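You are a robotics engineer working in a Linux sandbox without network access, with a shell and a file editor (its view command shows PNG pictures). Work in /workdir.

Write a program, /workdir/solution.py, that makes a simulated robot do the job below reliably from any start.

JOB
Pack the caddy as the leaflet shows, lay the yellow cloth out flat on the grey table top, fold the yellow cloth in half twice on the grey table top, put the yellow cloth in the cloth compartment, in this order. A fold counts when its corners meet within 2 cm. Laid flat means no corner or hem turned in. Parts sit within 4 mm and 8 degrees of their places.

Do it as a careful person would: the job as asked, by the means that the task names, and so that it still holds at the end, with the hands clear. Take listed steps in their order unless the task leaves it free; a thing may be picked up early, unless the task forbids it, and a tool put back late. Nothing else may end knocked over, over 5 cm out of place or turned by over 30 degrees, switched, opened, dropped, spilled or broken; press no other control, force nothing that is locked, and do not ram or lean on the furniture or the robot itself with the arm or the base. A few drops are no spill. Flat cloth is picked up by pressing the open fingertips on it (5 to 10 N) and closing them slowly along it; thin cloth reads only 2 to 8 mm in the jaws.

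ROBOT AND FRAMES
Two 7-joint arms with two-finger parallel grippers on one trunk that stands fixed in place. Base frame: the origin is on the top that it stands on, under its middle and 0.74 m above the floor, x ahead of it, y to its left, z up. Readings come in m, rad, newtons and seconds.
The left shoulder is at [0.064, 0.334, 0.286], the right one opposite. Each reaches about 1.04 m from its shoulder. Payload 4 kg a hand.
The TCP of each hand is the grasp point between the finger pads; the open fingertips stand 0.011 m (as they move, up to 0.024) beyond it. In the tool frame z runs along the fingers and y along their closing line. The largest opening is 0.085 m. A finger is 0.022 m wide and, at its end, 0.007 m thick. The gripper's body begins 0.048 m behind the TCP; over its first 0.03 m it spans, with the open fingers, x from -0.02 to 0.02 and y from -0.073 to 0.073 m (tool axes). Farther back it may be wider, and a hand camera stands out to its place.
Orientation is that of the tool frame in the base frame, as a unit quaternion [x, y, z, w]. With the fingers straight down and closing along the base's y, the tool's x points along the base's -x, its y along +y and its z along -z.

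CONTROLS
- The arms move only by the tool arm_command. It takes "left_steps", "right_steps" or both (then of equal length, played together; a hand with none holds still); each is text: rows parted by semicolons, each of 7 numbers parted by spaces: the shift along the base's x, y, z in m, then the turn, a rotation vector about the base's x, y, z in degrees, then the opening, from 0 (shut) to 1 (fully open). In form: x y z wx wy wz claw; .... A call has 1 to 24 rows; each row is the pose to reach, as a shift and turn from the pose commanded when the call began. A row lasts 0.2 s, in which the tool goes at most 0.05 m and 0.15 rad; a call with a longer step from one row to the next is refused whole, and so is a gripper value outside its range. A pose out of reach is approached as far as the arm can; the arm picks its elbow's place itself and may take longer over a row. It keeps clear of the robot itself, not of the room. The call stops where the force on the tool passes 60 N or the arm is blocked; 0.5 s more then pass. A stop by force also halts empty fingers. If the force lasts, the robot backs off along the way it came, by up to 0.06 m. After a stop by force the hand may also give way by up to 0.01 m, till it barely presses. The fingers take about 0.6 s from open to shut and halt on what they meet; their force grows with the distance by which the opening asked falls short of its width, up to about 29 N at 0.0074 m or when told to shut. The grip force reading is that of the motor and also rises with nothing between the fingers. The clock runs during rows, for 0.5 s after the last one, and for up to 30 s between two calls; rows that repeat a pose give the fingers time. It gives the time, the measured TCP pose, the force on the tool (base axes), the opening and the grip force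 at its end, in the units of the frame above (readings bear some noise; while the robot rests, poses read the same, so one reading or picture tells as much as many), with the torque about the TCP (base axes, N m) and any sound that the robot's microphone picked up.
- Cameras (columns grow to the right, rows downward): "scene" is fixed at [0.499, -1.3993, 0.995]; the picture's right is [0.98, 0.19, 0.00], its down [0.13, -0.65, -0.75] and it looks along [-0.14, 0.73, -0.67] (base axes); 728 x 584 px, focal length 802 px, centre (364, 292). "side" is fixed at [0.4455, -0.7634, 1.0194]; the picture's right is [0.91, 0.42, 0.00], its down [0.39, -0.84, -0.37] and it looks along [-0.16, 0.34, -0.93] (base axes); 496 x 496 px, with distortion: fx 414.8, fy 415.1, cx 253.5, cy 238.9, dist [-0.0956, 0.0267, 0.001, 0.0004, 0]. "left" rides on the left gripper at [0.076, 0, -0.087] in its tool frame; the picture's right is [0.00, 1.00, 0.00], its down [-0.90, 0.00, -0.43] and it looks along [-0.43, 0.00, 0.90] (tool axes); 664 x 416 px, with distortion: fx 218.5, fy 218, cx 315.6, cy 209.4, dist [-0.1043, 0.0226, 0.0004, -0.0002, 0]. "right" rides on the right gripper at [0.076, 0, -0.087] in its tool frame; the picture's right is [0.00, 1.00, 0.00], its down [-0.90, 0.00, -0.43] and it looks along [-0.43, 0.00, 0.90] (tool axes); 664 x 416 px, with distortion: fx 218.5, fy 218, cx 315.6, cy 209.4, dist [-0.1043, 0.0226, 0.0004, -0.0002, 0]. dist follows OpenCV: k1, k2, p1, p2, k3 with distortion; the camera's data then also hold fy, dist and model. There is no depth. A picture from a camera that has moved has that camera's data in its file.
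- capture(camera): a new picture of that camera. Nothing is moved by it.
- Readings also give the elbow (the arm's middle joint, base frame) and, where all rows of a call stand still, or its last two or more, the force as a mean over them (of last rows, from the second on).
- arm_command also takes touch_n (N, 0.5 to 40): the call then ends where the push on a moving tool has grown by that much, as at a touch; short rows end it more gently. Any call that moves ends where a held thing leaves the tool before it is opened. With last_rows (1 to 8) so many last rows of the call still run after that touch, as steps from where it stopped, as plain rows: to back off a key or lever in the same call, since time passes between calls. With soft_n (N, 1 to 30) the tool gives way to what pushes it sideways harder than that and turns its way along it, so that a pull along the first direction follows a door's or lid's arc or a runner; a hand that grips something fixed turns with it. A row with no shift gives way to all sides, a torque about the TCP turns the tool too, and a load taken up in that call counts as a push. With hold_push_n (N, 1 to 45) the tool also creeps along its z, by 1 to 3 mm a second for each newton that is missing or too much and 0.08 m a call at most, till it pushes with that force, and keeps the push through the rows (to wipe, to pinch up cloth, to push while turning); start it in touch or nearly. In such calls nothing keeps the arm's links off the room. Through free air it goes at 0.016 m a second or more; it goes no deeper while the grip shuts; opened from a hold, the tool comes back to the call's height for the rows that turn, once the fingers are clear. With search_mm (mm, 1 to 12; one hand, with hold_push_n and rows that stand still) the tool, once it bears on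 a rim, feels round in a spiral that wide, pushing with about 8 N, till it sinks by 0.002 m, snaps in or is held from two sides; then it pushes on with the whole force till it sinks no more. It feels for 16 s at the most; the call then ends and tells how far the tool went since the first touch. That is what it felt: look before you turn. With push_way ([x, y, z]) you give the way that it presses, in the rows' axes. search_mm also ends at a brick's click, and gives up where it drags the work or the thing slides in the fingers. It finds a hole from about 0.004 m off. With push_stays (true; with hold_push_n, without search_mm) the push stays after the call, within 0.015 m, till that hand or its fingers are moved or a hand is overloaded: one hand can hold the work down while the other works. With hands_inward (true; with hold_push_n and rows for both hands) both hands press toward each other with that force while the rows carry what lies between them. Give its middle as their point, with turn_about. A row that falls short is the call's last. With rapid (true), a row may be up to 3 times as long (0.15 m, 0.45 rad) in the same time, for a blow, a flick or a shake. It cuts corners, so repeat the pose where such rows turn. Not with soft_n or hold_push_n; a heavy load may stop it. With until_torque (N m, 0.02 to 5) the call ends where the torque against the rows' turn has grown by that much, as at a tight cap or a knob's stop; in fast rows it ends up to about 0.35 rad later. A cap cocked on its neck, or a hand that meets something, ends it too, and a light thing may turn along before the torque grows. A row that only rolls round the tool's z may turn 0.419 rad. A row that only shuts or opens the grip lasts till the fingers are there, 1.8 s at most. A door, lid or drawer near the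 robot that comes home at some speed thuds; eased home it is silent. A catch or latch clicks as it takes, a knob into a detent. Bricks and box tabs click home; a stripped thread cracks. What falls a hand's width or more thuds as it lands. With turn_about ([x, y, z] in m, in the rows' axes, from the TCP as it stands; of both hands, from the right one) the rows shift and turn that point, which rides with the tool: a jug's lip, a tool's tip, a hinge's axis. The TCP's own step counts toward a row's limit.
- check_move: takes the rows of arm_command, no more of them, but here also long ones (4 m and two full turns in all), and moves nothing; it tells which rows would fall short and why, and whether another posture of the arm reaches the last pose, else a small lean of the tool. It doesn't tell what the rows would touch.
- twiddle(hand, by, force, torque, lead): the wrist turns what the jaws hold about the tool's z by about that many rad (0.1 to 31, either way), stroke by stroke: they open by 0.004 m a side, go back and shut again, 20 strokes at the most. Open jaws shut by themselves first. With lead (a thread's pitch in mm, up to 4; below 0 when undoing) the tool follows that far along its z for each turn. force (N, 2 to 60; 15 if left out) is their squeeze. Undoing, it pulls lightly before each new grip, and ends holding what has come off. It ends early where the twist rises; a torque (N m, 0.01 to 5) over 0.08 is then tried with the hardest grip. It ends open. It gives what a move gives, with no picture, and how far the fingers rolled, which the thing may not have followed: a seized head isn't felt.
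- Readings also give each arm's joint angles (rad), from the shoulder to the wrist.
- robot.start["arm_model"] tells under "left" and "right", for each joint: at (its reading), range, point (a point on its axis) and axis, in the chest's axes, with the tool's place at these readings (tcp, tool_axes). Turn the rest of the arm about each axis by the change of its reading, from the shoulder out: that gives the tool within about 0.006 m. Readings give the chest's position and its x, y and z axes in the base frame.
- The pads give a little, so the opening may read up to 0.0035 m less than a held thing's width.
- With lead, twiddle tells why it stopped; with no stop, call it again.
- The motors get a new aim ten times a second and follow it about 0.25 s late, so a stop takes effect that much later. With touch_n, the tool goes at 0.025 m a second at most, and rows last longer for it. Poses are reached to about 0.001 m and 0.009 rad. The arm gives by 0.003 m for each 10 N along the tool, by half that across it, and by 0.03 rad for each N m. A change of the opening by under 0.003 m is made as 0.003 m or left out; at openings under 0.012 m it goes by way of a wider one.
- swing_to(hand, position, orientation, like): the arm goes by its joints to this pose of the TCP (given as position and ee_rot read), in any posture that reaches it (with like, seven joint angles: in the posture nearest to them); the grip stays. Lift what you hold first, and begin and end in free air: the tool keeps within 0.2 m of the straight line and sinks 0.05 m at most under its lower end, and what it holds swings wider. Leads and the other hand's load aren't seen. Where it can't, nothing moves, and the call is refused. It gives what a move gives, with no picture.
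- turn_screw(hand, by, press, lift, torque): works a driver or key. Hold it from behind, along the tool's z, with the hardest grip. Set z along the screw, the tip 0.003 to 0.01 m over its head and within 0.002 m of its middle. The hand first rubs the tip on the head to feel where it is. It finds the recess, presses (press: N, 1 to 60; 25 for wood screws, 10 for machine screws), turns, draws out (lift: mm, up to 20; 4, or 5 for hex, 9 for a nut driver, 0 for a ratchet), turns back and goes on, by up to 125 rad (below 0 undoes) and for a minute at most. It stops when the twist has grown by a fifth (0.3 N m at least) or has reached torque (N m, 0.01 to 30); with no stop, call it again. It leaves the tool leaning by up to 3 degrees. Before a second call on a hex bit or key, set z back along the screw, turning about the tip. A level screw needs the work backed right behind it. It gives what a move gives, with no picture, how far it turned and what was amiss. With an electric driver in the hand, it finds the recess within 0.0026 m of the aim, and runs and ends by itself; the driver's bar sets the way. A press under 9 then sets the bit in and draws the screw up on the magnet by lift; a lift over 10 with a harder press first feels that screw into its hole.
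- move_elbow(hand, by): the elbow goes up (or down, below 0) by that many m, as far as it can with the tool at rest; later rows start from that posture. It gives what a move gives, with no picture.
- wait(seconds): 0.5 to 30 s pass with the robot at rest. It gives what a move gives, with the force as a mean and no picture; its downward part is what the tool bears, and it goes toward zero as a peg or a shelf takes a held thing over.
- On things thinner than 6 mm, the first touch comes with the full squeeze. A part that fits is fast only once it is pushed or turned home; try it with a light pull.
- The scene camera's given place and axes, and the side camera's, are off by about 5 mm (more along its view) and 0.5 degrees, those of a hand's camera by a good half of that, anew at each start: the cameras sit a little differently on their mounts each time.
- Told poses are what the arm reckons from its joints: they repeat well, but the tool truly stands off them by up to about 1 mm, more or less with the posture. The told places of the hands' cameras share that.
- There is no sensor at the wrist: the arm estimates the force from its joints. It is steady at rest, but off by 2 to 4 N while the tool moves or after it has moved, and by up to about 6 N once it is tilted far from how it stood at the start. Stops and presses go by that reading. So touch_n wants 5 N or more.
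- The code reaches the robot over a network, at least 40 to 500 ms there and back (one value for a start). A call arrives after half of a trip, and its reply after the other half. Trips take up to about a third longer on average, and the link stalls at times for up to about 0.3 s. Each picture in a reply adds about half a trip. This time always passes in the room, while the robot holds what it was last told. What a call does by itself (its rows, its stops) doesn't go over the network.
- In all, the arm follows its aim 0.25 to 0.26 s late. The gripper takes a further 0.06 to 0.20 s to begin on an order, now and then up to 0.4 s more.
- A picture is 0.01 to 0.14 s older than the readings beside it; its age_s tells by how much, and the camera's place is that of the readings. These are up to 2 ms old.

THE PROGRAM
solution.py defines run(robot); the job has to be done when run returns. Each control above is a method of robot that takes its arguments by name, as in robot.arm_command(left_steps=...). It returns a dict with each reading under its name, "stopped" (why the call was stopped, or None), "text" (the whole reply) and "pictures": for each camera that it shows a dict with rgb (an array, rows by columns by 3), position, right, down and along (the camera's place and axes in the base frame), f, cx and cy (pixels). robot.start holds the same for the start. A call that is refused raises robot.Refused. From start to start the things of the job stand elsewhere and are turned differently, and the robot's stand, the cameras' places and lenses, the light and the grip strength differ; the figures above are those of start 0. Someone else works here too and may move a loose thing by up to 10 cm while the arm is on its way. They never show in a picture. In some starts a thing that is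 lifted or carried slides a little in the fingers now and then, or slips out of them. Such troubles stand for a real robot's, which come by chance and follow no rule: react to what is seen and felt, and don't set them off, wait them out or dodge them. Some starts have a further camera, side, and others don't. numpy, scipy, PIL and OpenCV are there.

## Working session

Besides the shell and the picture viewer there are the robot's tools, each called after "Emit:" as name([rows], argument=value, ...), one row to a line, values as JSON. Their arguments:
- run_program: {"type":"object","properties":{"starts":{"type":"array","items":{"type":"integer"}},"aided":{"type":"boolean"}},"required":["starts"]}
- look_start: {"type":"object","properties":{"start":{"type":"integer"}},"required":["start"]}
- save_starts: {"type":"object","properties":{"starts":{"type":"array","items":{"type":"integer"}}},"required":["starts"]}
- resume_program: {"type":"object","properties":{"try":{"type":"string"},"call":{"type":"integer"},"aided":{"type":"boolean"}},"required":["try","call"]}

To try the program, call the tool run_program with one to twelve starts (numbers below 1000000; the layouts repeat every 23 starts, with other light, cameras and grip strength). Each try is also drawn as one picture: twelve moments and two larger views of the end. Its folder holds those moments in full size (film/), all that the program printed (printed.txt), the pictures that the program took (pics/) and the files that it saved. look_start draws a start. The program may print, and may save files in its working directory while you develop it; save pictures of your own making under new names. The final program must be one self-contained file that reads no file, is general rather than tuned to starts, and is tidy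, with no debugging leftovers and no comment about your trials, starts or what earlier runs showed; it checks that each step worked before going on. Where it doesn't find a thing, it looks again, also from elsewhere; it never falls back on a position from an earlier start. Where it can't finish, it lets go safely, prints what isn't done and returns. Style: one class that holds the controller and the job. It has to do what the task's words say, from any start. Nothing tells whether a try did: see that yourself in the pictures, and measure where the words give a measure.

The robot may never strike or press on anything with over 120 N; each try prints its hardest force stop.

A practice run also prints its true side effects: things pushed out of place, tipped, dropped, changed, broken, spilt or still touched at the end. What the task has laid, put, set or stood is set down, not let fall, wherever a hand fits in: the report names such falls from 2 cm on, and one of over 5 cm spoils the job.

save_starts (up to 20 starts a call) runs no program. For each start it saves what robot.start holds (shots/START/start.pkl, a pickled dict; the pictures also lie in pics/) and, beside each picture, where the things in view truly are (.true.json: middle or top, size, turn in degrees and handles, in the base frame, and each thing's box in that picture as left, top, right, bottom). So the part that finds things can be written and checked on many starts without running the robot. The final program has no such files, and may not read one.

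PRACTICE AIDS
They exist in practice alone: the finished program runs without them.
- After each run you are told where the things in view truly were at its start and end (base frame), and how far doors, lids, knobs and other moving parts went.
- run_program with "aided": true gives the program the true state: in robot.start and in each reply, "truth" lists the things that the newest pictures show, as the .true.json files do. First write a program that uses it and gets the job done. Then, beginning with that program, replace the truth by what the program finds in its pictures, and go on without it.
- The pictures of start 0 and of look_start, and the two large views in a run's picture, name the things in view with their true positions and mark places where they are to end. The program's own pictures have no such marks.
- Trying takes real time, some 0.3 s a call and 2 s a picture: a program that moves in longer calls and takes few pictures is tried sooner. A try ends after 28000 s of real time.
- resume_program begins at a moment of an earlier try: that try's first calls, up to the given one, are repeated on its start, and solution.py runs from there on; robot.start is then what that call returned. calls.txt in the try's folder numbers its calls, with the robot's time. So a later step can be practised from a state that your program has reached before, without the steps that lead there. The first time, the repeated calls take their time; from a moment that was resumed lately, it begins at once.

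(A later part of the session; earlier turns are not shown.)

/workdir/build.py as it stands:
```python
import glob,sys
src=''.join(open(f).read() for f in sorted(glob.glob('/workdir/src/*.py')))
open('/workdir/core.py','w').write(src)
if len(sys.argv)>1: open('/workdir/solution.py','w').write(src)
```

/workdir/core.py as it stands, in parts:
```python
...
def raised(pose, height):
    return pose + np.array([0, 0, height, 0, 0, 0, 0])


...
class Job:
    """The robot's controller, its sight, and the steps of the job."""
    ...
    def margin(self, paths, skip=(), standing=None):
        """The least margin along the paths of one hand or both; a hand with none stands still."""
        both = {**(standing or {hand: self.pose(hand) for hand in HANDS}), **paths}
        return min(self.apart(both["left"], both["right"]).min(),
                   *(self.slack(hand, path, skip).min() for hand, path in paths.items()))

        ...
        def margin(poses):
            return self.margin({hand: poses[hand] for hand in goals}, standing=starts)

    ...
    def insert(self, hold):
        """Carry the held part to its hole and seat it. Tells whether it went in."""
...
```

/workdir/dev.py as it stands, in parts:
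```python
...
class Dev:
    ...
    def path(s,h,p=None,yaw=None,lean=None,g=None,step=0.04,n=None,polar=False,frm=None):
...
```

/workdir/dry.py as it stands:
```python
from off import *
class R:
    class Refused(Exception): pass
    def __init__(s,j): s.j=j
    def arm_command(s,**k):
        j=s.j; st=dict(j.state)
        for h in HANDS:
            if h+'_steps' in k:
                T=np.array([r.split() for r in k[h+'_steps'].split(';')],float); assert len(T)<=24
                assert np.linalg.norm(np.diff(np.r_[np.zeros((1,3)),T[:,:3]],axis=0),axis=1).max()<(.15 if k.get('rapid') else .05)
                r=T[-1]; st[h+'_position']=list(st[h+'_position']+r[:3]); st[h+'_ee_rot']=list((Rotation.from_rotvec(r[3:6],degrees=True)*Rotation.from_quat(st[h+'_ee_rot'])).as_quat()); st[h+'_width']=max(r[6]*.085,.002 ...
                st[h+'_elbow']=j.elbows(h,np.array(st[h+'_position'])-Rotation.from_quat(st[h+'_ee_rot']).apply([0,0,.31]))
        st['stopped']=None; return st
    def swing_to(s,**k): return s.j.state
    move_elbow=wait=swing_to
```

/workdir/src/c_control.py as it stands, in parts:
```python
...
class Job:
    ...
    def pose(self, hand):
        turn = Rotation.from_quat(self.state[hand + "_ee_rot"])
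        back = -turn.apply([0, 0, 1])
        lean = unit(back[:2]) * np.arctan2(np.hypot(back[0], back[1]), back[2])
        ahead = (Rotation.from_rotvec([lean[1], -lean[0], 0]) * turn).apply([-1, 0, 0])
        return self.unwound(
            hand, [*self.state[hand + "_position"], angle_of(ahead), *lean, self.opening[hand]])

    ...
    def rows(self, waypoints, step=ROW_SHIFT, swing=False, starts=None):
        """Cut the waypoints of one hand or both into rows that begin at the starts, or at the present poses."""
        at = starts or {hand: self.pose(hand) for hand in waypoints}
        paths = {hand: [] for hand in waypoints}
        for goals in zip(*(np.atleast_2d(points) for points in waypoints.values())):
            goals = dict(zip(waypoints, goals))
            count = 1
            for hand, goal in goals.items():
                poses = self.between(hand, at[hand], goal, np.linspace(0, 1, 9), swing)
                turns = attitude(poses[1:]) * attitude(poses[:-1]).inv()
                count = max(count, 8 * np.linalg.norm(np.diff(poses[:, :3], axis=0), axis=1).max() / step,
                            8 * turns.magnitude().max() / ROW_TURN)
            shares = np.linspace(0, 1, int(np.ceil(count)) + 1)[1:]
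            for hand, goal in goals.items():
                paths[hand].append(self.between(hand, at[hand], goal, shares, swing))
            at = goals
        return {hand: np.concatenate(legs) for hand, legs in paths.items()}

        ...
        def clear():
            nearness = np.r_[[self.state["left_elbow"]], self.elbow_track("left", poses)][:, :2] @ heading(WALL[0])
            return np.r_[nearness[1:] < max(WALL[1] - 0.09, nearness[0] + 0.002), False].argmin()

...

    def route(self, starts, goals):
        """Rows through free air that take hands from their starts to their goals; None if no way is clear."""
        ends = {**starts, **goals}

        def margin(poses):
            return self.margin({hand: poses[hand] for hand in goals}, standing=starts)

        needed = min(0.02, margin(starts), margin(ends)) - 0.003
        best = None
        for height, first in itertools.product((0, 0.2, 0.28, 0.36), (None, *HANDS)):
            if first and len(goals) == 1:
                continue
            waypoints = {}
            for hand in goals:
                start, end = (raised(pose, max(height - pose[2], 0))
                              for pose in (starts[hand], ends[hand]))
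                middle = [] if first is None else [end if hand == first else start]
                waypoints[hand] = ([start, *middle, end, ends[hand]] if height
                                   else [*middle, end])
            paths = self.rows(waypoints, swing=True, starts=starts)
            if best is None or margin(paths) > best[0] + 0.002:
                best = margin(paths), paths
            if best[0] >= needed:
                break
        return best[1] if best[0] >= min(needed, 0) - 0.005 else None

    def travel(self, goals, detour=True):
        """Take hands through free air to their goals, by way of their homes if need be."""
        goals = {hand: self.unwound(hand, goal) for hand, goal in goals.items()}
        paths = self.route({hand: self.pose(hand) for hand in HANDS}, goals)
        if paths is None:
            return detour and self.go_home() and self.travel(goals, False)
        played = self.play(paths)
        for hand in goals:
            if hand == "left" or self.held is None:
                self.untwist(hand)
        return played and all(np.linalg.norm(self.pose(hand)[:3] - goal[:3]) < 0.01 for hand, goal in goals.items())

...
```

```bash
cd /workdir && cat > /tmp/a.py <<'E'
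import sys; sys.path.insert(0,'/workdir'); sys.argv=['x','1','035/1:6,7,8,9','035/10:7,9','037/14:13,15,17']
import core,numpy as np
_r=core.Job.route
def route(s,a,b):
    r=_r(s,a,b)
    if r is None: print('\nNOROUTE',{h:p.round(2).tolist() for h,p in a.items()},{h:p.round(2).tolist() for h,p in b.items()},round(s.margin({**a,**b},standing=a),3))
    return r
core.Job.route=route
exec(open('/workdir/dryrun.py').read())
E
python3 /tmp/a.py | cut -c1-330
```

```text
S0 a0.21 [02]w36 s25 f-90 d11 | S1 a0.39 [12]w36 s37 f15 d11 | S2 a0.84 [12]w26 s37 f0 d3 | S3 a0.89 
NOROUTE {'left': [0.3, 0.17, 0.36, 1.7, 0.0, 0.0, 0.04], 'right': [0.35, -0.37, 0.36, 2.15, 0.0, 0.0, 0.04]} {'left': [0.34, 0.12, 0.11, 1.58, 0.0, 0.0, 0.04], 'right': [0.11, 0.13, 0.11, 4.69, 0.0, 0.0, 0.04]} 0.035
[10]w36 s37 f180 d11 | S4 a0.38 [0]w36 s0 f90 d0 | 
NOROUTE {'left': [0.3, 0.17, 0.36, 1.7, -0.0, 0.0, 0.04], 'right': [0.22, 0.19, 0.11, 4.71, 0.0, -0.0, 0.04]} {'left': [0.3, 0.17, 0.36, 1.7, 0.0, 0.0, 0.04], 'right': [0.35, -0.37, 0.36, 2.15, 0.0, 0.0, 0.04]} 0.049

NOROUTE {'left': [0.3, 0.17, 0.36, 1.7, -0.0, 0.0, 0.04], 'right': [0.22, 0.19, 0.11, 4.71, 0.0, -0.0, 0.04]} {'right': [0.35, -0.37, 0.36, 2.15, 0.0, 0.0, 0.04]} 0.049

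NOROUTE {'left': [0.3, 0.17, 0.36, 1.7, -0.0, 0.0, 0.04], 'right': [0.22, 0.19, 0.11, 4.71, 0.0, -0.0, 0.04]} {'right': [0.35, -0.37, 0.36, 2.15, 0.0, 0.0, 0.04]} 0.049
S5 a0.46 
NOROUTE {'left': [0.3, 0.17, 0.36, 1.7, -0.0, 0.0, 0.04], 'right': [0.22, 0.19, 0.11, 4.71, 0.0, -0.0, 0.04]} {'right': [0.39, -0.14, 0.11, 5.31, 0.0, 0.0, 0.04], 'left': [0.2, -0.02, 0.11, 0.96, 0.0, 0.0, 0.04]} 0.053

NOROUTE {'left': [0.3, 0.17, 0.36, 1.7, -0.0, 0.0, 0.04], 'right': [0.22, 0.19, 0.11, 4.71, 0.0, -0.0, 0.04]} {'left': [0.3, 0.17, 0.36, 1.7, 0.0, 0.0, 0.04], 'right': [0.35, -0.37, 0.36, 2.15, 0.0, 0.0, 0.04]} 0.049

NOROUTE {'left': [0.3, 0.17, 0.36, 1.7, -0.0, 0.0, 0.04], 'right': [0.22, 0.19, 0.11, 4.71, 0.0, -0.0, 0.04]} {'right': [0.35, -0.37, 0.36, 2.15, 0.0, 0.0, 0.04]} 0.049

NOROUTE {'left': [0.3, 0.17, 0.36, 1.7, -0.0, 0.0, 0.04], 'right': [0.22, 0.19, 0.11, 4.71, 0.0, -0.0, 0.04]} {'right': [0.35, -0.37, 0.36, 2.15, 0.0, 0.0, 0.04]} 0.049
[23]w36 s0 f-165 d8 FAIL| 
NOROUTE {'left': [0.3, 0.17, 0.36, 1.7, -0.0, 0.0, 0.04], 'right': [0.22, 0.19, 0.11, 4.71, 0.0, -0.0, 0.04]} {'left': [0.3, 0.17, 0.36, 1.7, 0.0, 0.0, 0.04], 'right': [0.35, -0.37, 0.36, 2.15, 0.0, 0.0, 0.04]} 0.049

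NOROUTE {'left': [0.3, 0.17, 0.36, 1.7, -0.0, 0.0, 0.04], 'right': [0.22, 0.19, 0.11, 4.71, 0.0, -0.0, 0.04]} {'right': [0.35, -0.37, 0.36, 2.15, 0.0, 0.0, 0.04]} 0.049

NOROUTE {'left': [0.3, 0.17, 0.36, 1.7, -0.0, 0.0, 0.04], 'right': [0.22, 0.19, 0.11, 4.71, 0.0, -0.0, 0.04]} {'right': [0.35, -0.37, 0.36, 2.15, 0.0, 0.0, 0.04]} 0.049
S6 a0.91 [21]w36 s37 f180 d11 | S7 a0.90 [01]w26 s37 f180 d3 | S8 a0.96 [21]w36 s37 f150 d11 | 
NOROUTE {'left': [0.24, 0.18, 0.11, 2.63, 0.13, -0.07, 0.04], 'right': [0.02, -0.16, 0.11, 5.9, -0.56, 0.22, 0.04]} {'left': [0.3, 0.17, 0.36, 1.7, 0.0, 0.0, 0.04], 'right': [0.35, -0.37, 0.36, 2.15, 0.0, 0.0, 0.04]} 0.049

NOROUTE {'left': [0.24, 0.18, 0.11, 2.63, 0.13, -0.07, 0.04], 'right': [0.02, -0.16, 0.11, 5.9, -0.56, 0.22, 0.04]} {'right': [0.35, -0.37, 0.36, 2.15, 0.0, 0.0, 0.04]} 0.056

NOROUTE {'left': [0.3, 0.17, 0.36, 1.7, 0.0, -0.0, 0.04], 'right': [0.02, -0.16, 0.11, 5.9, -0.56, 0.22, 0.04]} {'right': [0.35, -0.37, 0.36, 2.15, 0.0, 0.0, 0.04]} 0.049
S9 a0.21 
NOROUTE {'left': [0.3, 0.17, 0.36, 1.7, 0.0, -0.0, 0.04], 'right': [0.02, -0.16, 0.11, 5.9, -0.56, 0.22, 0.04]} {'left': [0.12, -0.14, 0.11, -0.13, 0.0, 0.0, 0.04], 'right': [0.3, -0.17, 0.11, 4.5, 0.0, 0.0, 0.04]} 0.038

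NOROUTE {'left': [0.3, 0.17, 0.36, 1.7, 0.0, -0.0, 0.04], 'right': [0.02, -0.16, 0.11, 5.9, -0.56, 0.22, 0.04]} {'left': [0.3, 0.17, 0.36, 1.7, 0.0, 0.0, 0.04], 'right': [0.35, -0.37, 0.36, 2.15, 0.0, 0.0, 0.04]} 0.049

NOROUTE {'left': [0.3, 0.17, 0.36, 1.7, 0.0, -0.0, 0.04], 'right': [0.02, -0.16, 0.11, 5.9, -0.56, 0.22, 0.04]} {'right': [0.35, -0.37, 0.36, 2.15, 0.0, 0.0, 0.04]} 0.049

NOROUTE {'left': [0.3, 0.17, 0.36, 1.7, 0.0, 0.0, 0.04], 'right': [0.02, -0.16, 0.11, 5.9, -0.56, 0.22, 0.04]} {'right': [0.35, -0.37, 0.36, 2.15, 0.0, 0.0, 0.04]} 0.049
[02]w36 s0 f-90 d11 FAIL| 
NOROUTE {'left': [0.3, 0.17, 0.36, 1.7, 0.0, 0.0, 0.04], 'right': [0.02, -0.16, 0.11, 5.9, -0.56, 0.22, 0.04]} {'left': [0.3, 0.17, 0.36, 1.7, 0.0, 0.0, 0.04], 'right': [0.35, -0.37, 0.36, 2.15, 0.0, 0.0, 0.04]} 0.049

NOROUTE {'left': [0.3, 0.17, 0.36, 1.7, 0.0, 0.0, 0.04], 'right': [0.02, -0.16, 0.11, 5.9, -0.56, 0.22, 0.04]} {'right': [0.35, -0.37, 0.36, 2.15, 0.0, 0.0, 0.04]} 0.049

NOROUTE {'left': [0.3, 0.17, 0.36, 1.7, 0.0, 0.0, 0.04], 'right': [0.02, -0.16, 0.11, 5.9, -0.56, 0.22, 0.04]} {'right': [0.35, -0.37, 0.36, 2.15, 0.0, 0.0, 0.04]} 0.049
S10 a0.39 
NOROUTE {'left': [0.3, 0.17, 0.36, 1.7, 0.0, 0.0, 0.04], 'right': [0.02, -0.16, 0.11, 5.9, -0.56, 0.22, 0.04]} {'right': [0.19, -0.04, 0.11, 4.62, 0.0, 0.0, 0.04]} 0.049

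NOROUTE {'left': [0.3, 0.17, 0.36, 1.7, 0.0, 0.0, 0.04], 'right': [0.02, -0.16, 0.11, 5.9, -0.56, 0.22, 0.04]} {'left': [0.3, 0.17, 0.36, 1.7, 0.0, 0.0, 0.04], 'right': [0.35, -0.37, 0.36, 2.15, 0.0, 0.0, 0.04]} 0.049

NOROUTE {'left': [0.3, 0.17, 0.36, 1.7, 0.0, 0.0, 0.04], 'right': [0.02, -0.16, 0.11, 5.9, -0.56, 0.22, 0.04]} {'right': [0.35, -0.37, 0.36, 2.15, 0.0, 0.0, 0.04]} 0.049

NOROUTE {'left': [0.3, 0.17, 0.36, 1.7, 0.0, 0.0, 0.04], 'right': [0.02, -0.16, 0.11, 5.9, -0.56, 0.22, 0.04]} {'right': [0.35, -0.37, 0.36, 2.15, 0.0, 0.0, 0.04]} 0.049
[1]w36 s0 f90 d0 FAIL| 
NOROUTE {'left': [0.3, 0.17, 0.36, 1.7, 0.0, 0.0, 0.04], 'right': [0.02, -0.16, 0.11, 5.9, -0.56, 0.22, 0.04]} {'left': [0.3, 0.17, 0.36, 1.7, 0.0, 0.0, 0.04], 'right': [0.35, -0.37, 0.36, 2.15, 0.0, 0.0, 0.04]} 0.049

NOROUTE {'left': [0.3, 0.17, 0.36, 1.7, 0.0, 0.0, 0.04], 'right': [0.02, -0.16, 0.11, 5.9, -0.56, 0.22, 0.04]} {'right': [0.35, -0.37, 0.36, 2.15, 0.0, 0.0, 0.04]} 0.049

NOROUTE {'left': [0.3, 0.17, 0.36, 1.7, 0.0, 0.0, 0.04], 'right': [0.02, -0.16, 0.11, 5.9, -0.56, 0.22, 0.04]} {'right': [0.35, -0.37, 0.36, 2.15, 0.0, 0.0, 0.04]} 0.049
S11 a0.84 
```

```bash
cd /workdir && python3 - <<'E'
p='src/c_control.py'; s=open(p).read()
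a=s.index('    def route(self'); b=s.index('    def travel(self')
s=s[:a]+'''    def ways(self, starts, goals):
        """Waypoints that may take hands from their starts to their goals: plain ones, then ones drawn by lot."""
        def over(height, middle):
            ends = {hand: [raised(pose, max(height - pose[2], 0)) for pose in (starts[hand], goal)]
                    for hand, goal in goals.items()}
            return {hand: [start, *middle(hand, start, end), end, goals[hand]] for hand, (start, end) in ends.items()}

        def by_lot(hand, start, end):
            shares = np.sort(np.clip(self.dice.uniform(-0.5, 1.5, 2), 0, 1))
            spread = self.dice.random() * np.array([0.15, 0.15, 0, 0, 0.15, 0.15, 0])
            return start + np.outer(shares, end - start) + self.dice.normal(0, spread, (2, 7))

        for height, first in itertools.product((0, 0.2, 0.28, 0.36), (None, *goals) if len(goals) == 2 else [None]):
            yield over(height, lambda hand, start, end: [end if hand == first else start] if first else []), True
        for count in range(300):
            yield over(self.dice.uniform(0.1, 0.4), by_lot), count % 3 == 0

    def route(self, starts, goals):
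        """Rows through free air that take hands from their starts to their goals; None if no way is clear."""
        def margin(poses):
            return self.margin({hand: poses[hand] for hand in goals}, standing=starts)

        needed = min(0.02, margin(starts), margin(goals)) - 0.003
        best = -np.inf, None
        for count, (waypoints, swing) in enumerate(self.ways(starts, goals)):
            paths = self.rows(waypoints, swing=swing, starts=starts)
            best = max(best, (margin(paths), paths), key=lambda way: way[0])
            if best[0] >= (needed if count < 60 else min(needed, 0.003)):
                break
        return best[1] if best[0] >= min(needed, 0) - 0.003 else None

'''+s[b:]
s=s.replace('''            goals = dict(zip(waypoints, goals))
            count = 1
''','''            goals = dict(zip(waypoints, goals))
            if paths[min(goals)] and all(np.array_equal(goals[hand], at[hand]) for hand in goals) and swing:
                continue
            count = 1
''') if False else s
open(p,'w').write(s)
E
python3 build.py; time python3 /tmp/a.py | cut -c1-330
```

```text
S0 a0.21 [02]w36 s25 f-90 d11 | S1 a0.39 [12]w36 s37 f15 d11 | S2 a0.84 [12]w26 s37 f0 d3 | S3 a0.89 [21]w36 s37 f180 d8 | S4 a0.38 [0]w36 s0 f90 d0 | S5 a0.46 [23]w36 s37 f180 d11 | S6 a0.91 [21]w36 s37 f180 d11 | S7 a0.90 [01]w26 s37 f180 d3 | S8 a0.96 [21]w36 s37 f150 d11 | S9 a0.21 [02]w36 s25 f-90 d11 | S10 a0.39 [2]w36 s0 
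real	0m7.638s
user	0m7.773s
sys	0m0.074s
```

```bash
cd /workdir && python3 /tmp/a.py | grep -c NOROUTE
```

```text
0
```

Emit:
run_program(starts=[0,1,2,3,4,5,6,7,8,9,10,11], aided=true)

```text
start 0: the program ran to its end; ended at 508 s after 220 calls; force stops 1, the hardest at 60 N; side effects: none; picture: runs/041_start0/film.png
truly, at the start (base frame, m): optics caddy middle [0.496, -0.417, 0.014], turned -46.0 degrees; air blower middle [0.439, -0.588, 0.049], turned -85.0 degrees; lens cleaner bottle middle [0.28, -0.409, 0.044], turned 97.0 degrees; swab tube middle [0.488, -0.771, 0.04], turned 165.0 degrees; lens brush middle [0.209, -0.511, 0.037], turned -151.0 degrees; magnifying loupe middle [0.202, -0.382, 0.022], turned -99.0 degrees; blue cover glass pot middle [0.564, -0.718, 0.018], turned -150.0 degrees; orange cover glass pot middle [0.505, -0.662, 0.018], turned 15.0 degrees; yellow cloth middle [0.158, -0.142, 0.018], its own corners [[0.085, -0.124, 0.001], [0.147, -0.155, 0.001], [0.286, -0.155, 0.001], [0.166, -0.186, 0.015]], 20% lying open; grey table top top [0.354, -0.212, 0.0], turned -45.0 degrees; cloth compartment top [0.453, -0.373, 0.006], turned -46.0 degrees; leaflet middle [0.647, -0.229, 0.133], turned -47.0 degrees
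truly, at the end (base frame, m): optics caddy middle [0.496, -0.417, 0.014], turned -46.0 degrees; air blower middle [0.439, -0.588, 0.049], turned -85.0 degrees; lens cleaner bottle middle [0.28, -0.409, 0.044], turned 97.0 degrees; swab tube middle [0.488, -0.771, 0.04], turned 165.0 degrees; lens brush middle [0.209, -0.511, 0.037], turned -151.0 degrees; magnifying loupe middle [0.202, -0.382, 0.022], turned -99.0 degrees; blue cover glass pot middle [0.564, -0.718, 0.018], turned -150.0 degrees; orange cover glass pot middle [0.505, -0.662, 0.018], turned 15.0 degrees; yellow cloth middle [0.188, -0.023, 0.002], its own corners [[0.092, 0.154, 0.004], [0.014, -0.118, 0.001], [0.28, -0.201, 0.011], [0.36, 0.065, 0.002]], 97% lying open; grey table top top [0.354, -0.212, 0.0], turned -45.0 degrees; cloth compartment top [0.453, -0.373, 0.006], turned -46.0 degrees
S0 a0.20 [2]w36 s0 f90 d0 | S1 a0.42 [-2]w36 s25 f-15 d11 | S2 a0.74 [10]w36 s19 f180 d3 | S3 a0.84 [12]w36 s20 f165 d11 flip | S4 a0.78 [30]w36 s20 f-15 d11 | S5 a0.99 [12]w36 s22 f180 d11 | S6 a0.96 [03]w26 s0 f-165 d11 flip FAIL| S7 a0.95 [23]w36 s0 f-165 d11 flip FAIL| S8 a0.31 [2]w36 s0 f-90 d0 | S9 a0.32 [2-]w36 s33 f15 d11 | S10 a0.58 [01]w36 s20 f165 d11 | S11 a0.97

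start 1: the program ran to its end; ended at 452 s after 205 calls; force stops 0; side effects: none; picture: runs/041_start1/film.png
truly, at the start (base frame, m): optics caddy middle [0.478, -0.413, 0.014], turned -44.0 degrees; air blower middle [0.458, -0.642, 0.049], turned -95.0 degrees; lens cleaner bottle middle [0.391, -0.681, 0.044], turned -72.0 degrees; swab tube middle [0.394, -0.546, 0.04], turned 126.0 degrees; lens brush middle [0.202, -0.426, 0.037], turned -111.0 degrees; magnifying loupe middle [0.222, -0.365, 0.022], turned 23.0 degrees; blue cover glass pot middle [0.315, -0.522, 0.018], turned 127.0 degrees; orange cover glass pot middle [0.558, -0.744, 0.018], turned -14.0 degrees; yellow cloth middle [0.204, -0.168, 0.019], its own corners [[0.109, -0.147, 0.001], [0.204, -0.171, 0.001], [0.333, -0.166, 0.001], [0.2, -0.229, 0.001]], 21% lying open; grey table top top [0.354, -0.212, 0.0], turned -45.0 degrees; cloth compartment top [0.433, -0.37, 0.006], turned -44.0 degrees; leaflet middle [0.634, -0.201, 0.133], turned -47.0 degrees
truly, at the end (base frame, m): optics caddy middle [0.478, -0.413, 0.014], turned -44.0 degrees; air blower middle [0.458, -0.642, 0.049], turned -95.0 degrees; lens cleaner bottle middle [0.391, -0.681, 0.044], turned -72.0 degrees; swab tube middle [0.394, -0.546, 0.04], turned 126.0 degrees; lens brush middle [0.202, -0.426, 0.037], turned -111.0 degrees; magnifying loupe middle [0.222, -0.365, 0.022], turned 23.0 degrees; blue cover glass pot middle [0.315, -0.522, 0.018], turned 127.0 degrees; orange cover glass pot middle [0.558, -0.744, 0.018], turned -14.0 degrees; yellow cloth middle [0.324, -0.032, 0.003], its own corners [[0.452, 0.052, 0.029], [0.243, 0.14, 0.009], [0.158, -0.127, 0.004], [0.337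, -0.16, 0.001]], 81% lying open; grey table top top [0.354, -0.212, 0.0], turned -45.0 degrees; cloth compartment top [0.433, -0.37, 0.006], turned -44.0 degrees; leaflet middle [0.634, -0.201, 0.133], turned -47.0 degrees
S0 a0.21 [02]w36 s31 f-105 d11 | S1 a0.38 [12]w36 s20 f-15 d11 | S2 a0.47 [01]w36 s21 f-15 d8 | S3 a0.90 [23]w26 s0 f180 d3 FAIL| S4 a0.89 [30]w36 s19 f-15 d11 | S5 a0.92 [12]w36 s20 f165 d11 | S6 a0.97 [30]w26 s0 f0 d3 FAIL| S7 a0.95 [23]w36 s20 f-15 d11 | S8 a0.94 [01]w36 s20 f165 d11 | S9 a0.96 [03]w26 s21 f-15 d11 flip | S10 a0.78 [21]w26 s0 f165 d11 FAIL| S11 a0.81

start 2: the program ran to its end; ended at 523 s after 219 calls; force stops 0; side effects: none; picture: runs/041_start2/film.png
truly, at the start (base frame, m): optics caddy middle [0.52, -0.48, 0.014], turned -46.0 degrees; air blower middle [0.425, -0.676, 0.049], turned 179.0 degrees; lens cleaner bottle middle [0.289, -0.316, 0.044], turned 128.0 degrees; swab tube middle [0.555, -0.712, 0.04], turned -31.0 degrees; lens brush middle [0.444, -0.753, 0.037], turned -32.0 degrees; magnifying loupe middle [0.169, -0.417, 0.022], turned -127.0 degrees; blue cover glass pot middle [0.262, -0.418, 0.018], turned -128.0 degrees; orange cover glass pot middle [0.317, -0.618, 0.018], turned 142.0 degrees; yellow cloth middle [0.078, -0.177, 0.015], its own corners [[0.008, -0.116, 0.001], [0.103, -0.154, 0.011], [0.208, -0.211, 0.001], [0.091, -0.271, 0.001]], 23% lying open; grey table top top [0.354, -0.212, 0.0], turned -45.0 degrees; cloth compartment top [0.477, -0.435, 0.006], turned -46.0 degrees; leaflet middle [0.598, -0.152, 0.133], turned -47.0 degrees
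truly, at the end (base frame, m): optics caddy middle [0.52, -0.48, 0.014], turned -46.0 degrees; air blower middle [0.425, -0.676, 0.049], turned 179.0 degrees; lens cleaner bottle middle [0.289, -0.316, 0.044], turned 128.0 degrees; swab tube middle [0.555, -0.712, 0.04], turned -31.0 degrees; lens brush middle [0.444, -0.753, 0.037], turned -32.0 degrees; magnifying loupe middle [0.169, -0.417, 0.022], turned -127.0 degrees; blue cover glass pot middle [0.262, -0.418, 0.018], turned -128.0 degrees; orange cover glass pot middle [0.317, -0.618, 0.018], turned 142.0 degrees; yellow cloth middle [0.219, 0.011, 0.002], its own corners [[0.097, 0.151, 0.004], [0.124, -0.088, 0.002], [0.355, -0.126, 0.001], [0.319, 0.11, 0.001]], 93% lying open; grey table top top [0.354, -0.212, 0.0], turned -45.0 degrees; cloth compartment top [0.477, -0.435, 0.006], turned -46.0 degrees
S0 a0.22 [2]w36 s0 f90 d0 | S1 a0.25 [2-]w36 s29 f-90 d11 | S2 a0.46 [21]w36 s21 f-90 d11 | S3 a0.69 [10]w36 s20 f180 d5 | S4 a0.93 [32]w36 s20 f0 d8 | S5 a0.92 [30]w26 s23 f-90 d11 flip | S6 a0.81 [--]w36 s19 f0 d3 flip | S7 a0.86 [2-]w36 s22 f-105 d11 | S8 a0.84 [03]w26 s0 f-15 d11 flip FAIL| S9 a0.82 [23]w36 s19 f0 d8 | S10 a0.87 [03]w26 s22 f90 d11 | S11 a0.92

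start 3: the program ran to its end; ended at 514 s after 213 calls; force stops 0; side effects: none; picture: runs/041_start3/film.png
truly, at the start (base frame, m): optics caddy middle [0.528, -0.461, 0.014], turned -39.0 degrees; air blower middle [0.582, -0.714, 0.049], turned -143.0 degrees; lens cleaner bottle middle [0.425, -0.621, 0.044], turned 12.0 degrees; swab tube middle [0.269, -0.511, 0.04], turned 87.0 degrees; lens brush middle [0.515, -0.684, 0.037], turned 127.0 degrees; magnifying loupe middle [0.445, -0.691, 0.022], turned 52.0 degrees; blue cover glass pot middle [0.202, -0.368, 0.018], turned 156.0 degrees; orange cover glass pot middle [0.312, -0.554, 0.018], turned 126.0 degrees; yellow cloth middle [0.17, -0.186, 0.019], its own corners [[0.081, -0.141, 0.001], [0.176, -0.189, 0.001], [0.301, -0.207, 0.001], [0.15, -0.268, 0.001]], 23% lying open; grey table top top [0.354, -0.212, 0.0], turned -45.0 degrees; cloth compartment top [0.48, -0.422, 0.006], turned -39.0 degrees; leaflet middle [0.624, -0.158, 0.133], turned -44.0 degrees
truly, at the end (base frame, m): optics caddy middle [0.528, -0.461, 0.014], turned -39.0 degrees; air blower middle [0.582, -0.714, 0.049], turned -143.0 degrees; lens cleaner bottle middle [0.425, -0.621, 0.044], turned 12.0 degrees; swab tube middle [0.269, -0.511, 0.04], turned 87.0 degrees; lens brush middle [0.515, -0.684, 0.037], turned 127.0 degrees; magnifying loupe middle [0.445, -0.691, 0.022], turned 52.0 degrees; blue cover glass pot middle [0.202, -0.368, 0.018], turned 156.0 degrees; orange cover glass pot middle [0.312, -0.554, 0.018], turned 126.0 degrees; yellow cloth middle [0.216, -0.071, 0.009], its own corners [[0.241, -0.137, 0.001], [0.26, -0.114, 0.002], [0.246, 0.062, 0.001], [0.115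, 0.031, 0.001]], 43% lying open; grey table top top [0.354, -0.212, 0.0], turned -45.0 degrees; cloth compartment top [0.48, -0.422, 0.006], turned -39.0 degrees
S0 a0.23 [20]w36 s25 f-90 d11 | S1 a0.35 [1-]w36 s17 f0 d8 | S2 a0.91 [03]w36 s20 f180 d8 | S3 a0.98 [12]w26 s0 f0 d3 FAIL| S4 a0.95 [01]w26 s25 f180 d3 FAIL| S5 a0.36 [0]w36 s0 f-90 d0 | S6 a0.39 [0-]w36 s29 f0 d11 | S7 a0.59 [30]w36 s19 f180 d8 | S8 a0.76 [32]w26 s0 f180 d3 FAIL| S9 a0.74 [23]w26 s23 f90 d11 FAIL| S10 a0.53 [-]w36 s0 f-90 d0 | S11 a0.43

start 4: the program ran to its end; ended at 481 s after 212 calls; force stops 1, the hardest at 64 N; side effects: none; picture: runs/041_start4/film.png
truly, at the start (base frame, m): optics caddy middle [0.51, -0.428, 0.014], turned -43.0 degrees; air blower middle [0.586, -0.728, 0.049], turned 102.0 degrees; lens cleaner bottle middle [0.38, -0.513, 0.044], turned 51.0 degrees; swab tube middle [0.49, -0.661, 0.04], turned 163.0 degrees; lens brush middle [0.348, -0.3, 0.037], turned -99.0 degrees; magnifying loupe middle [0.302, -0.489, 0.022], turned -118.0 degrees; blue cover glass pot middle [0.194, -0.457, 0.018], turned -148.0 degrees; orange cover glass pot middle [0.408, -0.575, 0.018], turned -14.0 degrees; yellow cloth middle [0.179, -0.233, 0.017], its own corners [[0.105, -0.177, 0.001], [0.201, -0.192, 0.015], [0.313, -0.252, 0.001], [0.159, -0.301, 0.001]], 24% lying open; grey table top top [0.354, -0.212, 0.0], turned -45.0 degrees; cloth compartment top [0.465, -0.386, 0.006], turned -43.0 degrees; leaflet middle [0.59, -0.125, 0.133], turned -45.0 degrees
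truly, at the end (base frame, m): optics caddy middle [0.51, -0.428, 0.014], turned -43.0 degrees; air blower middle [0.586, -0.728, 0.049], turned 102.0 degrees; lens cleaner bottle middle [0.38, -0.513, 0.044], turned 51.0 degrees; swab tube middle [0.49, -0.661, 0.04], turned 163.0 degrees; lens brush middle [0.348, -0.3, 0.037], turned -99.0 degrees; magnifying loupe middle [0.302, -0.489, 0.022], turned -118.0 degrees; blue cover glass pot middle [0.194, -0.457, 0.018], turned -148.0 degrees; orange cover glass pot middle [0.408, -0.575, 0.018], turned -14.0 degrees; yellow cloth middle [0.329, -0.003, 0.007], its own corners [[0.338, -0.125, 0.001], [0.304, -0.081, 0.006], [0.362, 0.121, 0.005], [0.369, -0.066, 0.012]], 33% lying open; grey table top top [0.354, -0.212, 0.0], turned -45.0 degrees; cloth compartment top [0.465, -0.386, 0.006], turned -43.0 degrees; leaflet middle [0.605, -0.138, 0.133], turned -45.0 degrees
S0 a0.24 [2]w36 s0 f90 d0 | S1 a0.36 [21]w36 s22 f90 d11 | S2 a0.83 [1-]w36 s22 f90 d11 | S3 a0.79 [21]w36 s20 f90 d11 flip | S4 a0.78 [30]w26 s0 f180 d3 FAIL| S5 a0.76 [03]w26 s22 f-90 d11 | S6 a0.94 [21]w26 s0 f90 d11 FAIL| S7 a0.94 [01]w36 s20 f75 d11 | S8 a0.98 [03]w36 s20 f75 d11 | S9 a0.86 [21]w26 s23 f90 d11 flip FAIL| S10 a0.33 [-]w36 s0 f90 d0 FAIL| S11 a0.33

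start 5: the program ran to its end; ended at 483 s after 214 calls; force stops 0; side effects: none; picture: runs/041_start5/film.png
truly, at the start (base frame, m): optics caddy middle [0.548, -0.486, 0.014], turned 133.0 degrees; air blower middle [0.5, -0.669, 0.049], turned -67.0 degrees; lens cleaner bottle middle [0.324, -0.576, 0.044], turned -158.0 degrees; swab tube middle [0.438, -0.599, 0.04], turned 111.0 degrees; lens brush middle [0.275, -0.471, 0.037], turned -96.0 degrees; magnifying loupe middle [0.241, -0.37, 0.022], turned 165.0 degrees; blue cover glass pot middle [0.39, -0.674, 0.018], turned 20.0 degrees; orange cover glass pot middle [0.639, -0.719, 0.018], turned -130.0 degrees; yellow cloth middle [0.17, -0.23, 0.016], its own corners [[0.115, -0.227, 0.001], [0.176, -0.221, 0.001], [0.299, -0.22, 0.001], [0.159, -0.3, 0.001]], 23% lying open; grey table top top [0.354, -0.212, 0.0], turned -45.0 degrees; cloth compartment top [0.59, -0.532, 0.006], turned 133.0 degrees; leaflet middle [0.619, -0.211, 0.133], turned -41.0 degrees
truly, at the end (base frame, m): optics caddy middle [0.548, -0.486, 0.014], turned 133.0 degrees; air blower middle [0.5, -0.669, 0.049], turned -67.0 degrees; lens cleaner bottle middle [0.324, -0.576, 0.044], turned -158.0 degrees; swab tube middle [0.438, -0.599, 0.04], turned 111.0 degrees; lens brush middle [0.275, -0.471, 0.037], turned -96.0 degrees; magnifying loupe middle [0.241, -0.37, 0.022], turned 165.0 degrees; blue cover glass pot middle [0.39, -0.674, 0.018], turned 20.0 degrees; orange cover glass pot middle [0.639, -0.719, 0.018], turned -130.0 degrees; yellow cloth middle [0.224, -0.007, 0.002], its own corners [[0.396, 0.097, 0.001], [0.133, 0.143, 0.008], [0.05, -0.103, 0.001], [0.323, -0.141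, 0.017]], 96% lying open; grey table top top [0.354, -0.212, 0.0], turned -45.0 degrees; cloth compartment top [0.59, -0.532, 0.006], turned 133.0 degrees
S0 a0.22 [3]w36 s0 f-90 d0 | S1 a0.56 [3-]w36 s26 f-120 d11 | S2 a0.80 [23]w36 s19 f-15 d8 | S3 a0.87 [-3]w36 s20 f180 d3 | S4 a0.88 [23]w26 s0 f180 d3 FAIL| S5 a0.87 [23]w26 s20 f75 d11 flip | S6 a0.83 [0-]w26 s22 f165 d8 | S7 a0.87 [-3]w36 s20 f75 d11 | S8 a0.83 [01]w36 s20 f-165 d8 | S9 a0.94 [21]w36 s20 f180 d3 | S10 a0.94 [01]w36 s18 f75 d11 | S11 a0.96

start 6: the program ran to its end; ended at 475 s after 219 calls; force stops 0; side effects: none; picture: runs/041_start6/film.png
truly, at the start (base frame, m): optics caddy middle [0.532, -0.46, 0.014], turned -45.0 degrees; air blower middle [0.535, -0.745, 0.049], turned -173.0 degrees; lens cleaner bottle middle [0.463, -0.64, 0.044], turned 133.0 degrees; swab tube middle [0.384, -0.512, 0.04], turned -163.0 degrees; lens brush middle [0.236, -0.466, 0.037], turned -119.0 degrees; magnifying loupe middle [0.131, -0.394, 0.022], turned 152.0 degrees; blue cover glass pot middle [0.305, -0.569, 0.018], turned 68.0 degrees; orange cover glass pot middle [0.295, -0.34, 0.018], turned -112.0 degrees; yellow cloth middle [0.118, -0.204, 0.017], its own corners [[0.025, -0.216, 0.001], [0.093, -0.181, 0.001], [0.237, -0.16, 0.001], [0.152, -0.244, 0.001]], 21% lying open; grey table top top [0.354, -0.212, 0.0], turned -45.0 degrees; cloth compartment top [0.489, -0.416, 0.006], turned -45.0 degrees; leaflet middle [0.6, -0.172, 0.133], turned -47.0 degrees
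truly, at the end (base frame, m): optics caddy middle [0.532, -0.46, 0.014], turned -45.0 degrees; air blower middle [0.535, -0.745, 0.049], turned -173.0 degrees; lens cleaner bottle middle [0.463, -0.64, 0.044], turned 133.0 degrees; swab tube middle [0.384, -0.512, 0.04], turned -163.0 degrees; lens brush middle [0.236, -0.466, 0.037], turned -119.0 degrees; magnifying loupe middle [0.131, -0.394, 0.022], turned 152.0 degrees; blue cover glass pot middle [0.305, -0.569, 0.018], turned 68.0 degrees; orange cover glass pot middle [0.295, -0.34, 0.018], turned -112.0 degrees; yellow cloth middle [0.234, -0.01, 0.002], its own corners [[0.339, -0.18, 0.001], [0.069, -0.108, 0.002], [0.135, 0.164, 0.001], [0.406, 0.086, 0.001]], 96% lying open; grey table top top [0.354, -0.212, 0.0], turned -45.0 degrees; cloth compartment top [0.489, -0.416, 0.006], turned -45.0 degrees
S0 a0.20 [0]w36 s0 f-90 d0 | S1 a0.34 [2-]w36 s29 f0 d8 | S2 a0.30 [21]w36 s22 f0 d5 | S3 a0.71 [3-]w26 s25 f180 d8 | S4 a0.97 [12]w36 s20 f75 d11 | S5 a0.97 [32]w26 s21 f180 d8 | S6 a0.94 [10]w36 s20 f0 d3 | S7 a0.95 [12]w36 s20 f180 d3 | S8 a0.96 [01]w26 s0 f75 d11 FAIL| S9 a0.94 [01]w36 s19 f180 d3 flip | S10 a0.81 [23]w36 s20 f75 d11 | S11 a0.96

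start 7: the program ran to its end; ended at 560 s after 216 calls; force stops 0; side effects: none; picture: runs/041_start7/film.png
truly, at the start (base frame, m): optics caddy middle [0.519, -0.446, 0.014], turned -46.0 degrees; air blower middle [0.253, -0.414, 0.049], turned -16.0 degrees; lens cleaner bottle middle [0.33, -0.328, 0.044], turned -40.0 degrees; swab tube middle [0.347, -0.594, 0.04], turned 163.0 degrees; lens brush middle [0.278, -0.559, 0.037], turned 138.0 degrees; magnifying loupe middle [0.231, -0.494, 0.022], turned -160.0 degrees; blue cover glass pot middle [0.429, -0.647, 0.018], turned -55.0 degrees; orange cover glass pot middle [0.363, -0.508, 0.018], turned 6.0 degrees; yellow cloth middle [0.169, -0.144, 0.018], its own corners [[0.097, -0.094, 0.001], [0.172, -0.12, 0.001], [0.295, -0.178, 0.001], [0.146, -0.207, 0.001]], 22% lying open; grey table top top [0.354, -0.212, 0.0], turned -45.0 degrees; cloth compartment top [0.476, -0.402, 0.006], turned -46.0 degrees; leaflet middle [0.622, -0.189, 0.133], turned -49.0 degrees
truly, at the end (base frame, m): optics caddy middle [0.519, -0.446, 0.014], turned -46.0 degrees; air blower middle [0.253, -0.414, 0.049], turned -16.0 degrees; lens cleaner bottle middle [0.33, -0.328, 0.044], turned -40.0 degrees; swab tube middle [0.347, -0.594, 0.04], turned 163.0 degrees; lens brush middle [0.278, -0.559, 0.037], turned 138.0 degrees; magnifying loupe middle [0.231, -0.494, 0.022], turned -160.0 degrees; blue cover glass pot middle [0.429, -0.647, 0.018], turned -55.0 degrees; orange cover glass pot middle [0.363, -0.508, 0.018], turned 6.0 degrees; yellow cloth middle [0.238, -0.012, 0.003], its own corners [[0.141, 0.165, 0.001], [0.407, 0.078, 0.001], [0.345, -0.168, 0.004], [0.092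, -0.091, 0.001]], 94% lying open; grey table top top [0.354, -0.212, 0.0], turned -45.0 degrees; cloth compartment top [0.476, -0.402, 0.006], turned -46.0 degrees
S0 a0.22 [20]w36 s18 f0 d8 | S1 a0.25 [3]w36 s0 f90 d0 FAIL| S2 a0.25 [0]w36 s0 f90 d0 | S3 a0.30 [20]w36 s29 f15 d11 | S4 a0.41 [23]w36 s20 f-105 d11 | S5 a0.90 [30]w36 s20 f165 d8 | S6 a0.96 [01]w36 s20 f75 d11 | S7 a0.96 [12]w26 s0 f165 d8 flip FAIL| S8 a0.95 [21]w36 s20 f-15 d8 | S9 a0.98 [01]w36 s20 f75 d11 | S10 a0.97 [12]w26 s0 f-15 d8 FAIL| S11 a0.94

start 8: the program ran to its end; ended at 461 s after 215 calls; force stops 0; side effects: none; picture: runs/041_start8/film.png
truly, at the start (base frame, m): optics caddy middle [0.501, -0.44, 0.014], turned -47.0 degrees; air blower middle [0.644, -0.646, 0.049], turned 70.0 degrees; lens cleaner bottle middle [0.356, -0.508, 0.044], turned -176.0 degrees; swab tube middle [0.228, -0.43, 0.04], turned -159.0 degrees; lens brush middle [0.451, -0.688, 0.037], turned -91.0 degrees; magnifying loupe middle [0.321, -0.588, 0.022], turned -53.0 degrees; blue cover glass pot middle [0.209, -0.365, 0.018], turned -42.0 degrees; orange cover glass pot middle [0.376, -0.654, 0.018], turned -74.0 degrees; yellow cloth middle [0.145, -0.167, 0.018], its own corners [[0.084, -0.135, 0.001], [0.142, -0.139, 0.008], [0.267, -0.221, 0.001], [0.146, -0.207, 0.004]], 19% lying open; grey table top top [0.354, -0.212, 0.0], turned -45.0 degrees; cloth compartment top [0.459, -0.394, 0.006], turned -47.0 degrees; leaflet middle [0.669, -0.234, 0.133], turned -50.0 degrees
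truly, at the end (base frame, m): optics caddy middle [0.501, -0.44, 0.014], turned -47.0 degrees; air blower middle [0.644, -0.646, 0.049], turned 70.0 degrees; lens cleaner bottle middle [0.356, -0.508, 0.044], turned -176.0 degrees; swab tube middle [0.228, -0.43, 0.04], turned -159.0 degrees; lens brush middle [0.451, -0.688, 0.037], turned -91.0 degrees; magnifying loupe middle [0.321, -0.588, 0.022], turned -53.0 degrees; blue cover glass pot middle [0.209, -0.365, 0.018], turned -42.0 degrees; orange cover glass pot middle [0.376, -0.654, 0.018], turned -74.0 degrees; yellow cloth middle [0.152, -0.012, 0.003], its own corners [[0.27, 0.126, 0.001], [0.289, -0.13, 0.005], [0.115, -0.126, 0.001], [0.09, 0.111, 0.003]], 77% lying open; grey table top top [0.354, -0.212, 0.0], turned -45.0 degrees; cloth compartment top [0.459, -0.394, 0.006], turned -47.0 degrees
S0 a0.19 [2]w36 s0 f90 d0 | S1 a0.39 [-2]w36 s22 f180 d11 | S2 a0.60 [30]w36 s24 f0 d11 | S3 a0.96 [32]w36 s20 f180 d11 | S4 a0.96 [30]w26 s0 f165 d11 FAIL| S5 a0.94 [01]w26 s24 f-15 d11 FAIL| S6 a0.31 [-]w36 s0 f90 d0 | S7 a0.28 [--]w36 s22 f0 d11 | S8 a0.69 [03]w36 s20 f165 d11 | S9 a0.96 [32]w26 s23 f180 d8 flip | S10 a0.81 [01]w36 s0 f0 d3 FAIL| S11 a0.78

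start 9: the program ran to its end; ended at 522 s after 222 calls; force stops 0; side effects: none; picture: runs/041_start9/film.png
truly, at the start (base frame, m): optics caddy middle [0.518, -0.438, 0.014], turned -48.0 degrees; air blower middle [0.532, -0.684, 0.049], turned 76.0 degrees; lens cleaner bottle middle [0.212, -0.45, 0.044], turned -111.0 degrees; swab tube middle [0.479, -0.723, 0.04], turned 127.0 degrees; lens brush middle [0.271, -0.471, 0.037], turned 41.0 degrees; magnifying loupe middle [0.207, -0.537, 0.022], turned -85.0 degrees; blue cover glass pot middle [0.465, -0.636, 0.018], turned -145.0 degrees; orange cover glass pot middle [0.396, -0.555, 0.018], turned -142.0 degrees; yellow cloth middle [0.143, -0.167, 0.019], its own corners [[0.059, -0.178, 0.001], [0.142, -0.197, 0.001], [0.278, -0.154, 0.001], [0.154, -0.221, 0.001]], 21% lying open; grey table top top [0.354, -0.212, 0.0], turned -45.0 degrees; cloth compartment top [0.477, -0.392, 0.006], turned -48.0 degrees; leaflet middle [0.646, -0.212, 0.133], turned -51.0 degrees
truly, at the end (base frame, m): optics caddy middle [0.518, -0.438, 0.014], turned -48.0 degrees; air blower middle [0.532, -0.684, 0.049], turned 76.0 degrees; lens cleaner bottle middle [0.212, -0.45, 0.044], turned -111.0 degrees; swab tube middle [0.479, -0.723, 0.04], turned 127.0 degrees; lens brush middle [0.271, -0.471, 0.037], turned 41.0 degrees; magnifying loupe middle [0.207, -0.537, 0.022], turned -85.0 degrees; blue cover glass pot middle [0.465, -0.636, 0.018], turned -145.0 degrees; orange cover glass pot middle [0.396, -0.555, 0.018], turned -142.0 degrees; yellow cloth middle [0.162, 0.0, 0.004], its own corners [[0.101, -0.132, 0.004], [0.063, 0.115, 0.038], [0.294, 0.137, 0.001],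 [0.239, -0.135, 0.001]], 74% lying open; grey table top top [0.354, -0.212, 0.0], turned -45.0 degrees; cloth compartment top [0.477, -0.392, 0.006], turned -48.0 degrees
S0 a0.21 [-2]w36 s19 f0 d8 | S1 a0.26 [3]w36 s0 f90 d0 | S2 a0.46 [1-]w36 s33 f0 d11 | S3 a0.39 [12]w36 s23 f-120 d11 | S4 a0.39 [1]w36 s0 f-90 d0 | S5 a0.55 [3-]w36 s22 f-15 d11 | S6 a0.82 [23]w26 s0 f-15 d11 FAIL| S7 a0.79 [2-]w36 s22 f180 d11 | S8 a0.90 [03]w36 s20 f-15 d11 | S9 a0.92 [23]w36 s20 f165 d11 flip | S10 a0.83 [01]w36 s18 f180 d3 flip | S11 a0.75

start 10: the program ran to its end; ended at 542 s after 216 calls; force stops 0; side effects: none; picture: runs/041_start10/film.png
truly, at the start (base frame, m): optics caddy middle [0.411, -0.376, 0.014], turned -43.0 degrees; air blower middle [0.587, -0.709, 0.049], turned -5.0 degrees; lens cleaner bottle middle [0.244, -0.449, 0.044], turned -147.0 degrees; swab tube middle [0.284, -0.53, 0.04], turned 171.0 degrees; lens brush middle [0.486, -0.725, 0.037], turned 168.0 degrees; magnifying loupe middle [0.356, -0.573, 0.022], turned 50.0 degrees; blue cover glass pot middle [0.412, -0.653, 0.018], turned 136.0 degrees; orange cover glass pot middle [0.624, -0.533, 0.018], turned -45.0 degrees; yellow cloth middle [0.145, -0.157, 0.017], its own corners [[0.065, -0.112, 0.001], [0.135, -0.14, 0.001], [0.273, -0.175, 0.001], [0.136, -0.218, 0.001]], 22% lying open; grey table top top [0.354, -0.212, 0.0], turned -45.0 degrees; cloth compartment top [0.366, -0.334, 0.006], turned -43.0 degrees; leaflet middle [0.571, -0.115, 0.133], turned -42.0 degrees
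truly, at the end (base frame, m): optics caddy middle [0.411, -0.376, 0.014], turned -43.0 degrees; air blower middle [0.587, -0.709, 0.049], turned -5.0 degrees; lens cleaner bottle middle [0.244, -0.449, 0.044], turned -147.0 degrees; swab tube middle [0.284, -0.53, 0.04], turned 171.0 degrees; lens brush middle [0.486, -0.725, 0.037], turned 168.0 degrees; magnifying loupe middle [0.356, -0.573, 0.022], turned 50.0 degrees; blue cover glass pot middle [0.412, -0.653, 0.018], turned 136.0 degrees; orange cover glass pot middle [0.624, -0.533, 0.018], turned -45.0 degrees; yellow cloth middle [0.206, -0.034, 0.002], its own corners [[0.066, 0.101, 0.009], [0.345, 0.1, 0.001], [0.343, -0.167, 0.001], [0.086, -0.154, 0.01]], 92% lying open; grey table top top [0.354, -0.212, 0.0], turned -45.0 degrees; cloth compartment top [0.366, -0.334, 0.006], turned -43.0 degrees
S0 a0.21 [2]w36 s0 f90 d0 | S1 a0.42 [2-]w36 s31 f-150 d5 | S2 a0.55 [2]w36 s0 f90 d0 | S3 a0.35 [--]w36 s28 f15 d11 | S4 a0.50 [2]w36 s0 f90 d0 FAIL| S5 a0.49 [2-]w36 s18 f90 d11 | S6 a0.71 [03]w36 s20 f90 d11 | S7 a0.93 [10]w36 s20 f75 d11 flip | S8 a0.81 [-2]w26 s0 f75 d11 FAIL| S9 a0.78 [23]w26 s0 f-105 d11 FAIL| S10 a0.78 [23]w26 s20 f-90 d11 | S11 a0.91

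start 11: the program ran to its end; ended at 588 s after 226 calls; force stops 0; side effects: none; picture: runs/041_start11/film.png
truly, at the start (base frame, m): optics caddy middle [0.477, -0.429, 0.014], turned -43.0 degrees; air blower middle [0.28, -0.481, 0.049], turned -8.0 degrees; lens cleaner bottle middle [0.452, -0.686, 0.044], turned 139.0 degrees; swab tube middle [0.381, -0.656, 0.04], turned -22.0 degrees; lens brush middle [0.527, -0.665, 0.037], turned 41.0 degrees; magnifying loupe middle [0.181, -0.444, 0.022], turned -2.0 degrees; blue cover glass pot middle [0.343, -0.607, 0.018], turned -133.0 degrees; orange cover glass pot middle [0.663, -0.68, 0.018], turned -84.0 degrees; yellow cloth middle [0.16, -0.147, 0.017], its own corners [[0.073, -0.16, 0.001], [0.14, -0.139, 0.001], [0.288, -0.116, 0.001], [0.18, -0.174, 0.012]], 19% lying open; grey table top top [0.354, -0.212, 0.0], turned -45.0 degrees; cloth compartment top [0.432, -0.386, 0.006], turned -43.0 degrees; leaflet middle [0.601, -0.227, 0.133], turned -46.0 degrees
truly, at the end (base frame, m): optics caddy middle [0.477, -0.429, 0.014], turned -43.0 degrees; air blower middle [0.28, -0.481, 0.049], turned -8.0 degrees; lens cleaner bottle middle [0.452, -0.686, 0.044], turned 139.0 degrees; swab tube middle [0.381, -0.656, 0.04], turned -22.0 degrees; lens brush middle [0.527, -0.665, 0.037], turned 41.0 degrees; magnifying loupe middle [0.181, -0.444, 0.022], turned -2.0 degrees; blue cover glass pot middle [0.343, -0.607, 0.018], turned -133.0 degrees; orange cover glass pot middle [0.663, -0.68, 0.018], turned -84.0 degrees; yellow cloth middle [0.258, -0.002, 0.003], its own corners [[0.388, -0.148, 0.006], [0.382, 0.107, 0.012], [0.162, 0.145, 0.001], [0.141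, -0.091, 0.007]], 88% lying open; grey table top top [0.354, -0.212, 0.0], turned -45.0 degrees; cloth compartment top [0.432, -0.386, 0.006], turned -43.0 degrees
S0 a0.19 [-2]w36 s22 f-45 d11 | S1 a0.57 [1-]w36 s22 f-165 d8 | S2 a0.89 [10]w26 s22 f-165 d11 | S3 a0.93 [2-]w26 s0 f-105 d3 flip FAIL| S4 a0.92 [01]w26 s22 f-15 d3 flip | S5 a0.81 [2-]w36 s22 f-165 d11 | S6 a0.89 [01]w36 s20 f75 d11 | S7 a0.95 [21]w26 s22 f165 d3 | S8 a0.94 [01]w26 s0 f75 d11 FAIL| S9 a0.93 [01]w36 s20 f75 d11 | S10 a0.94 [21]w36 s22 f75 d11 | S11 a0.88
```

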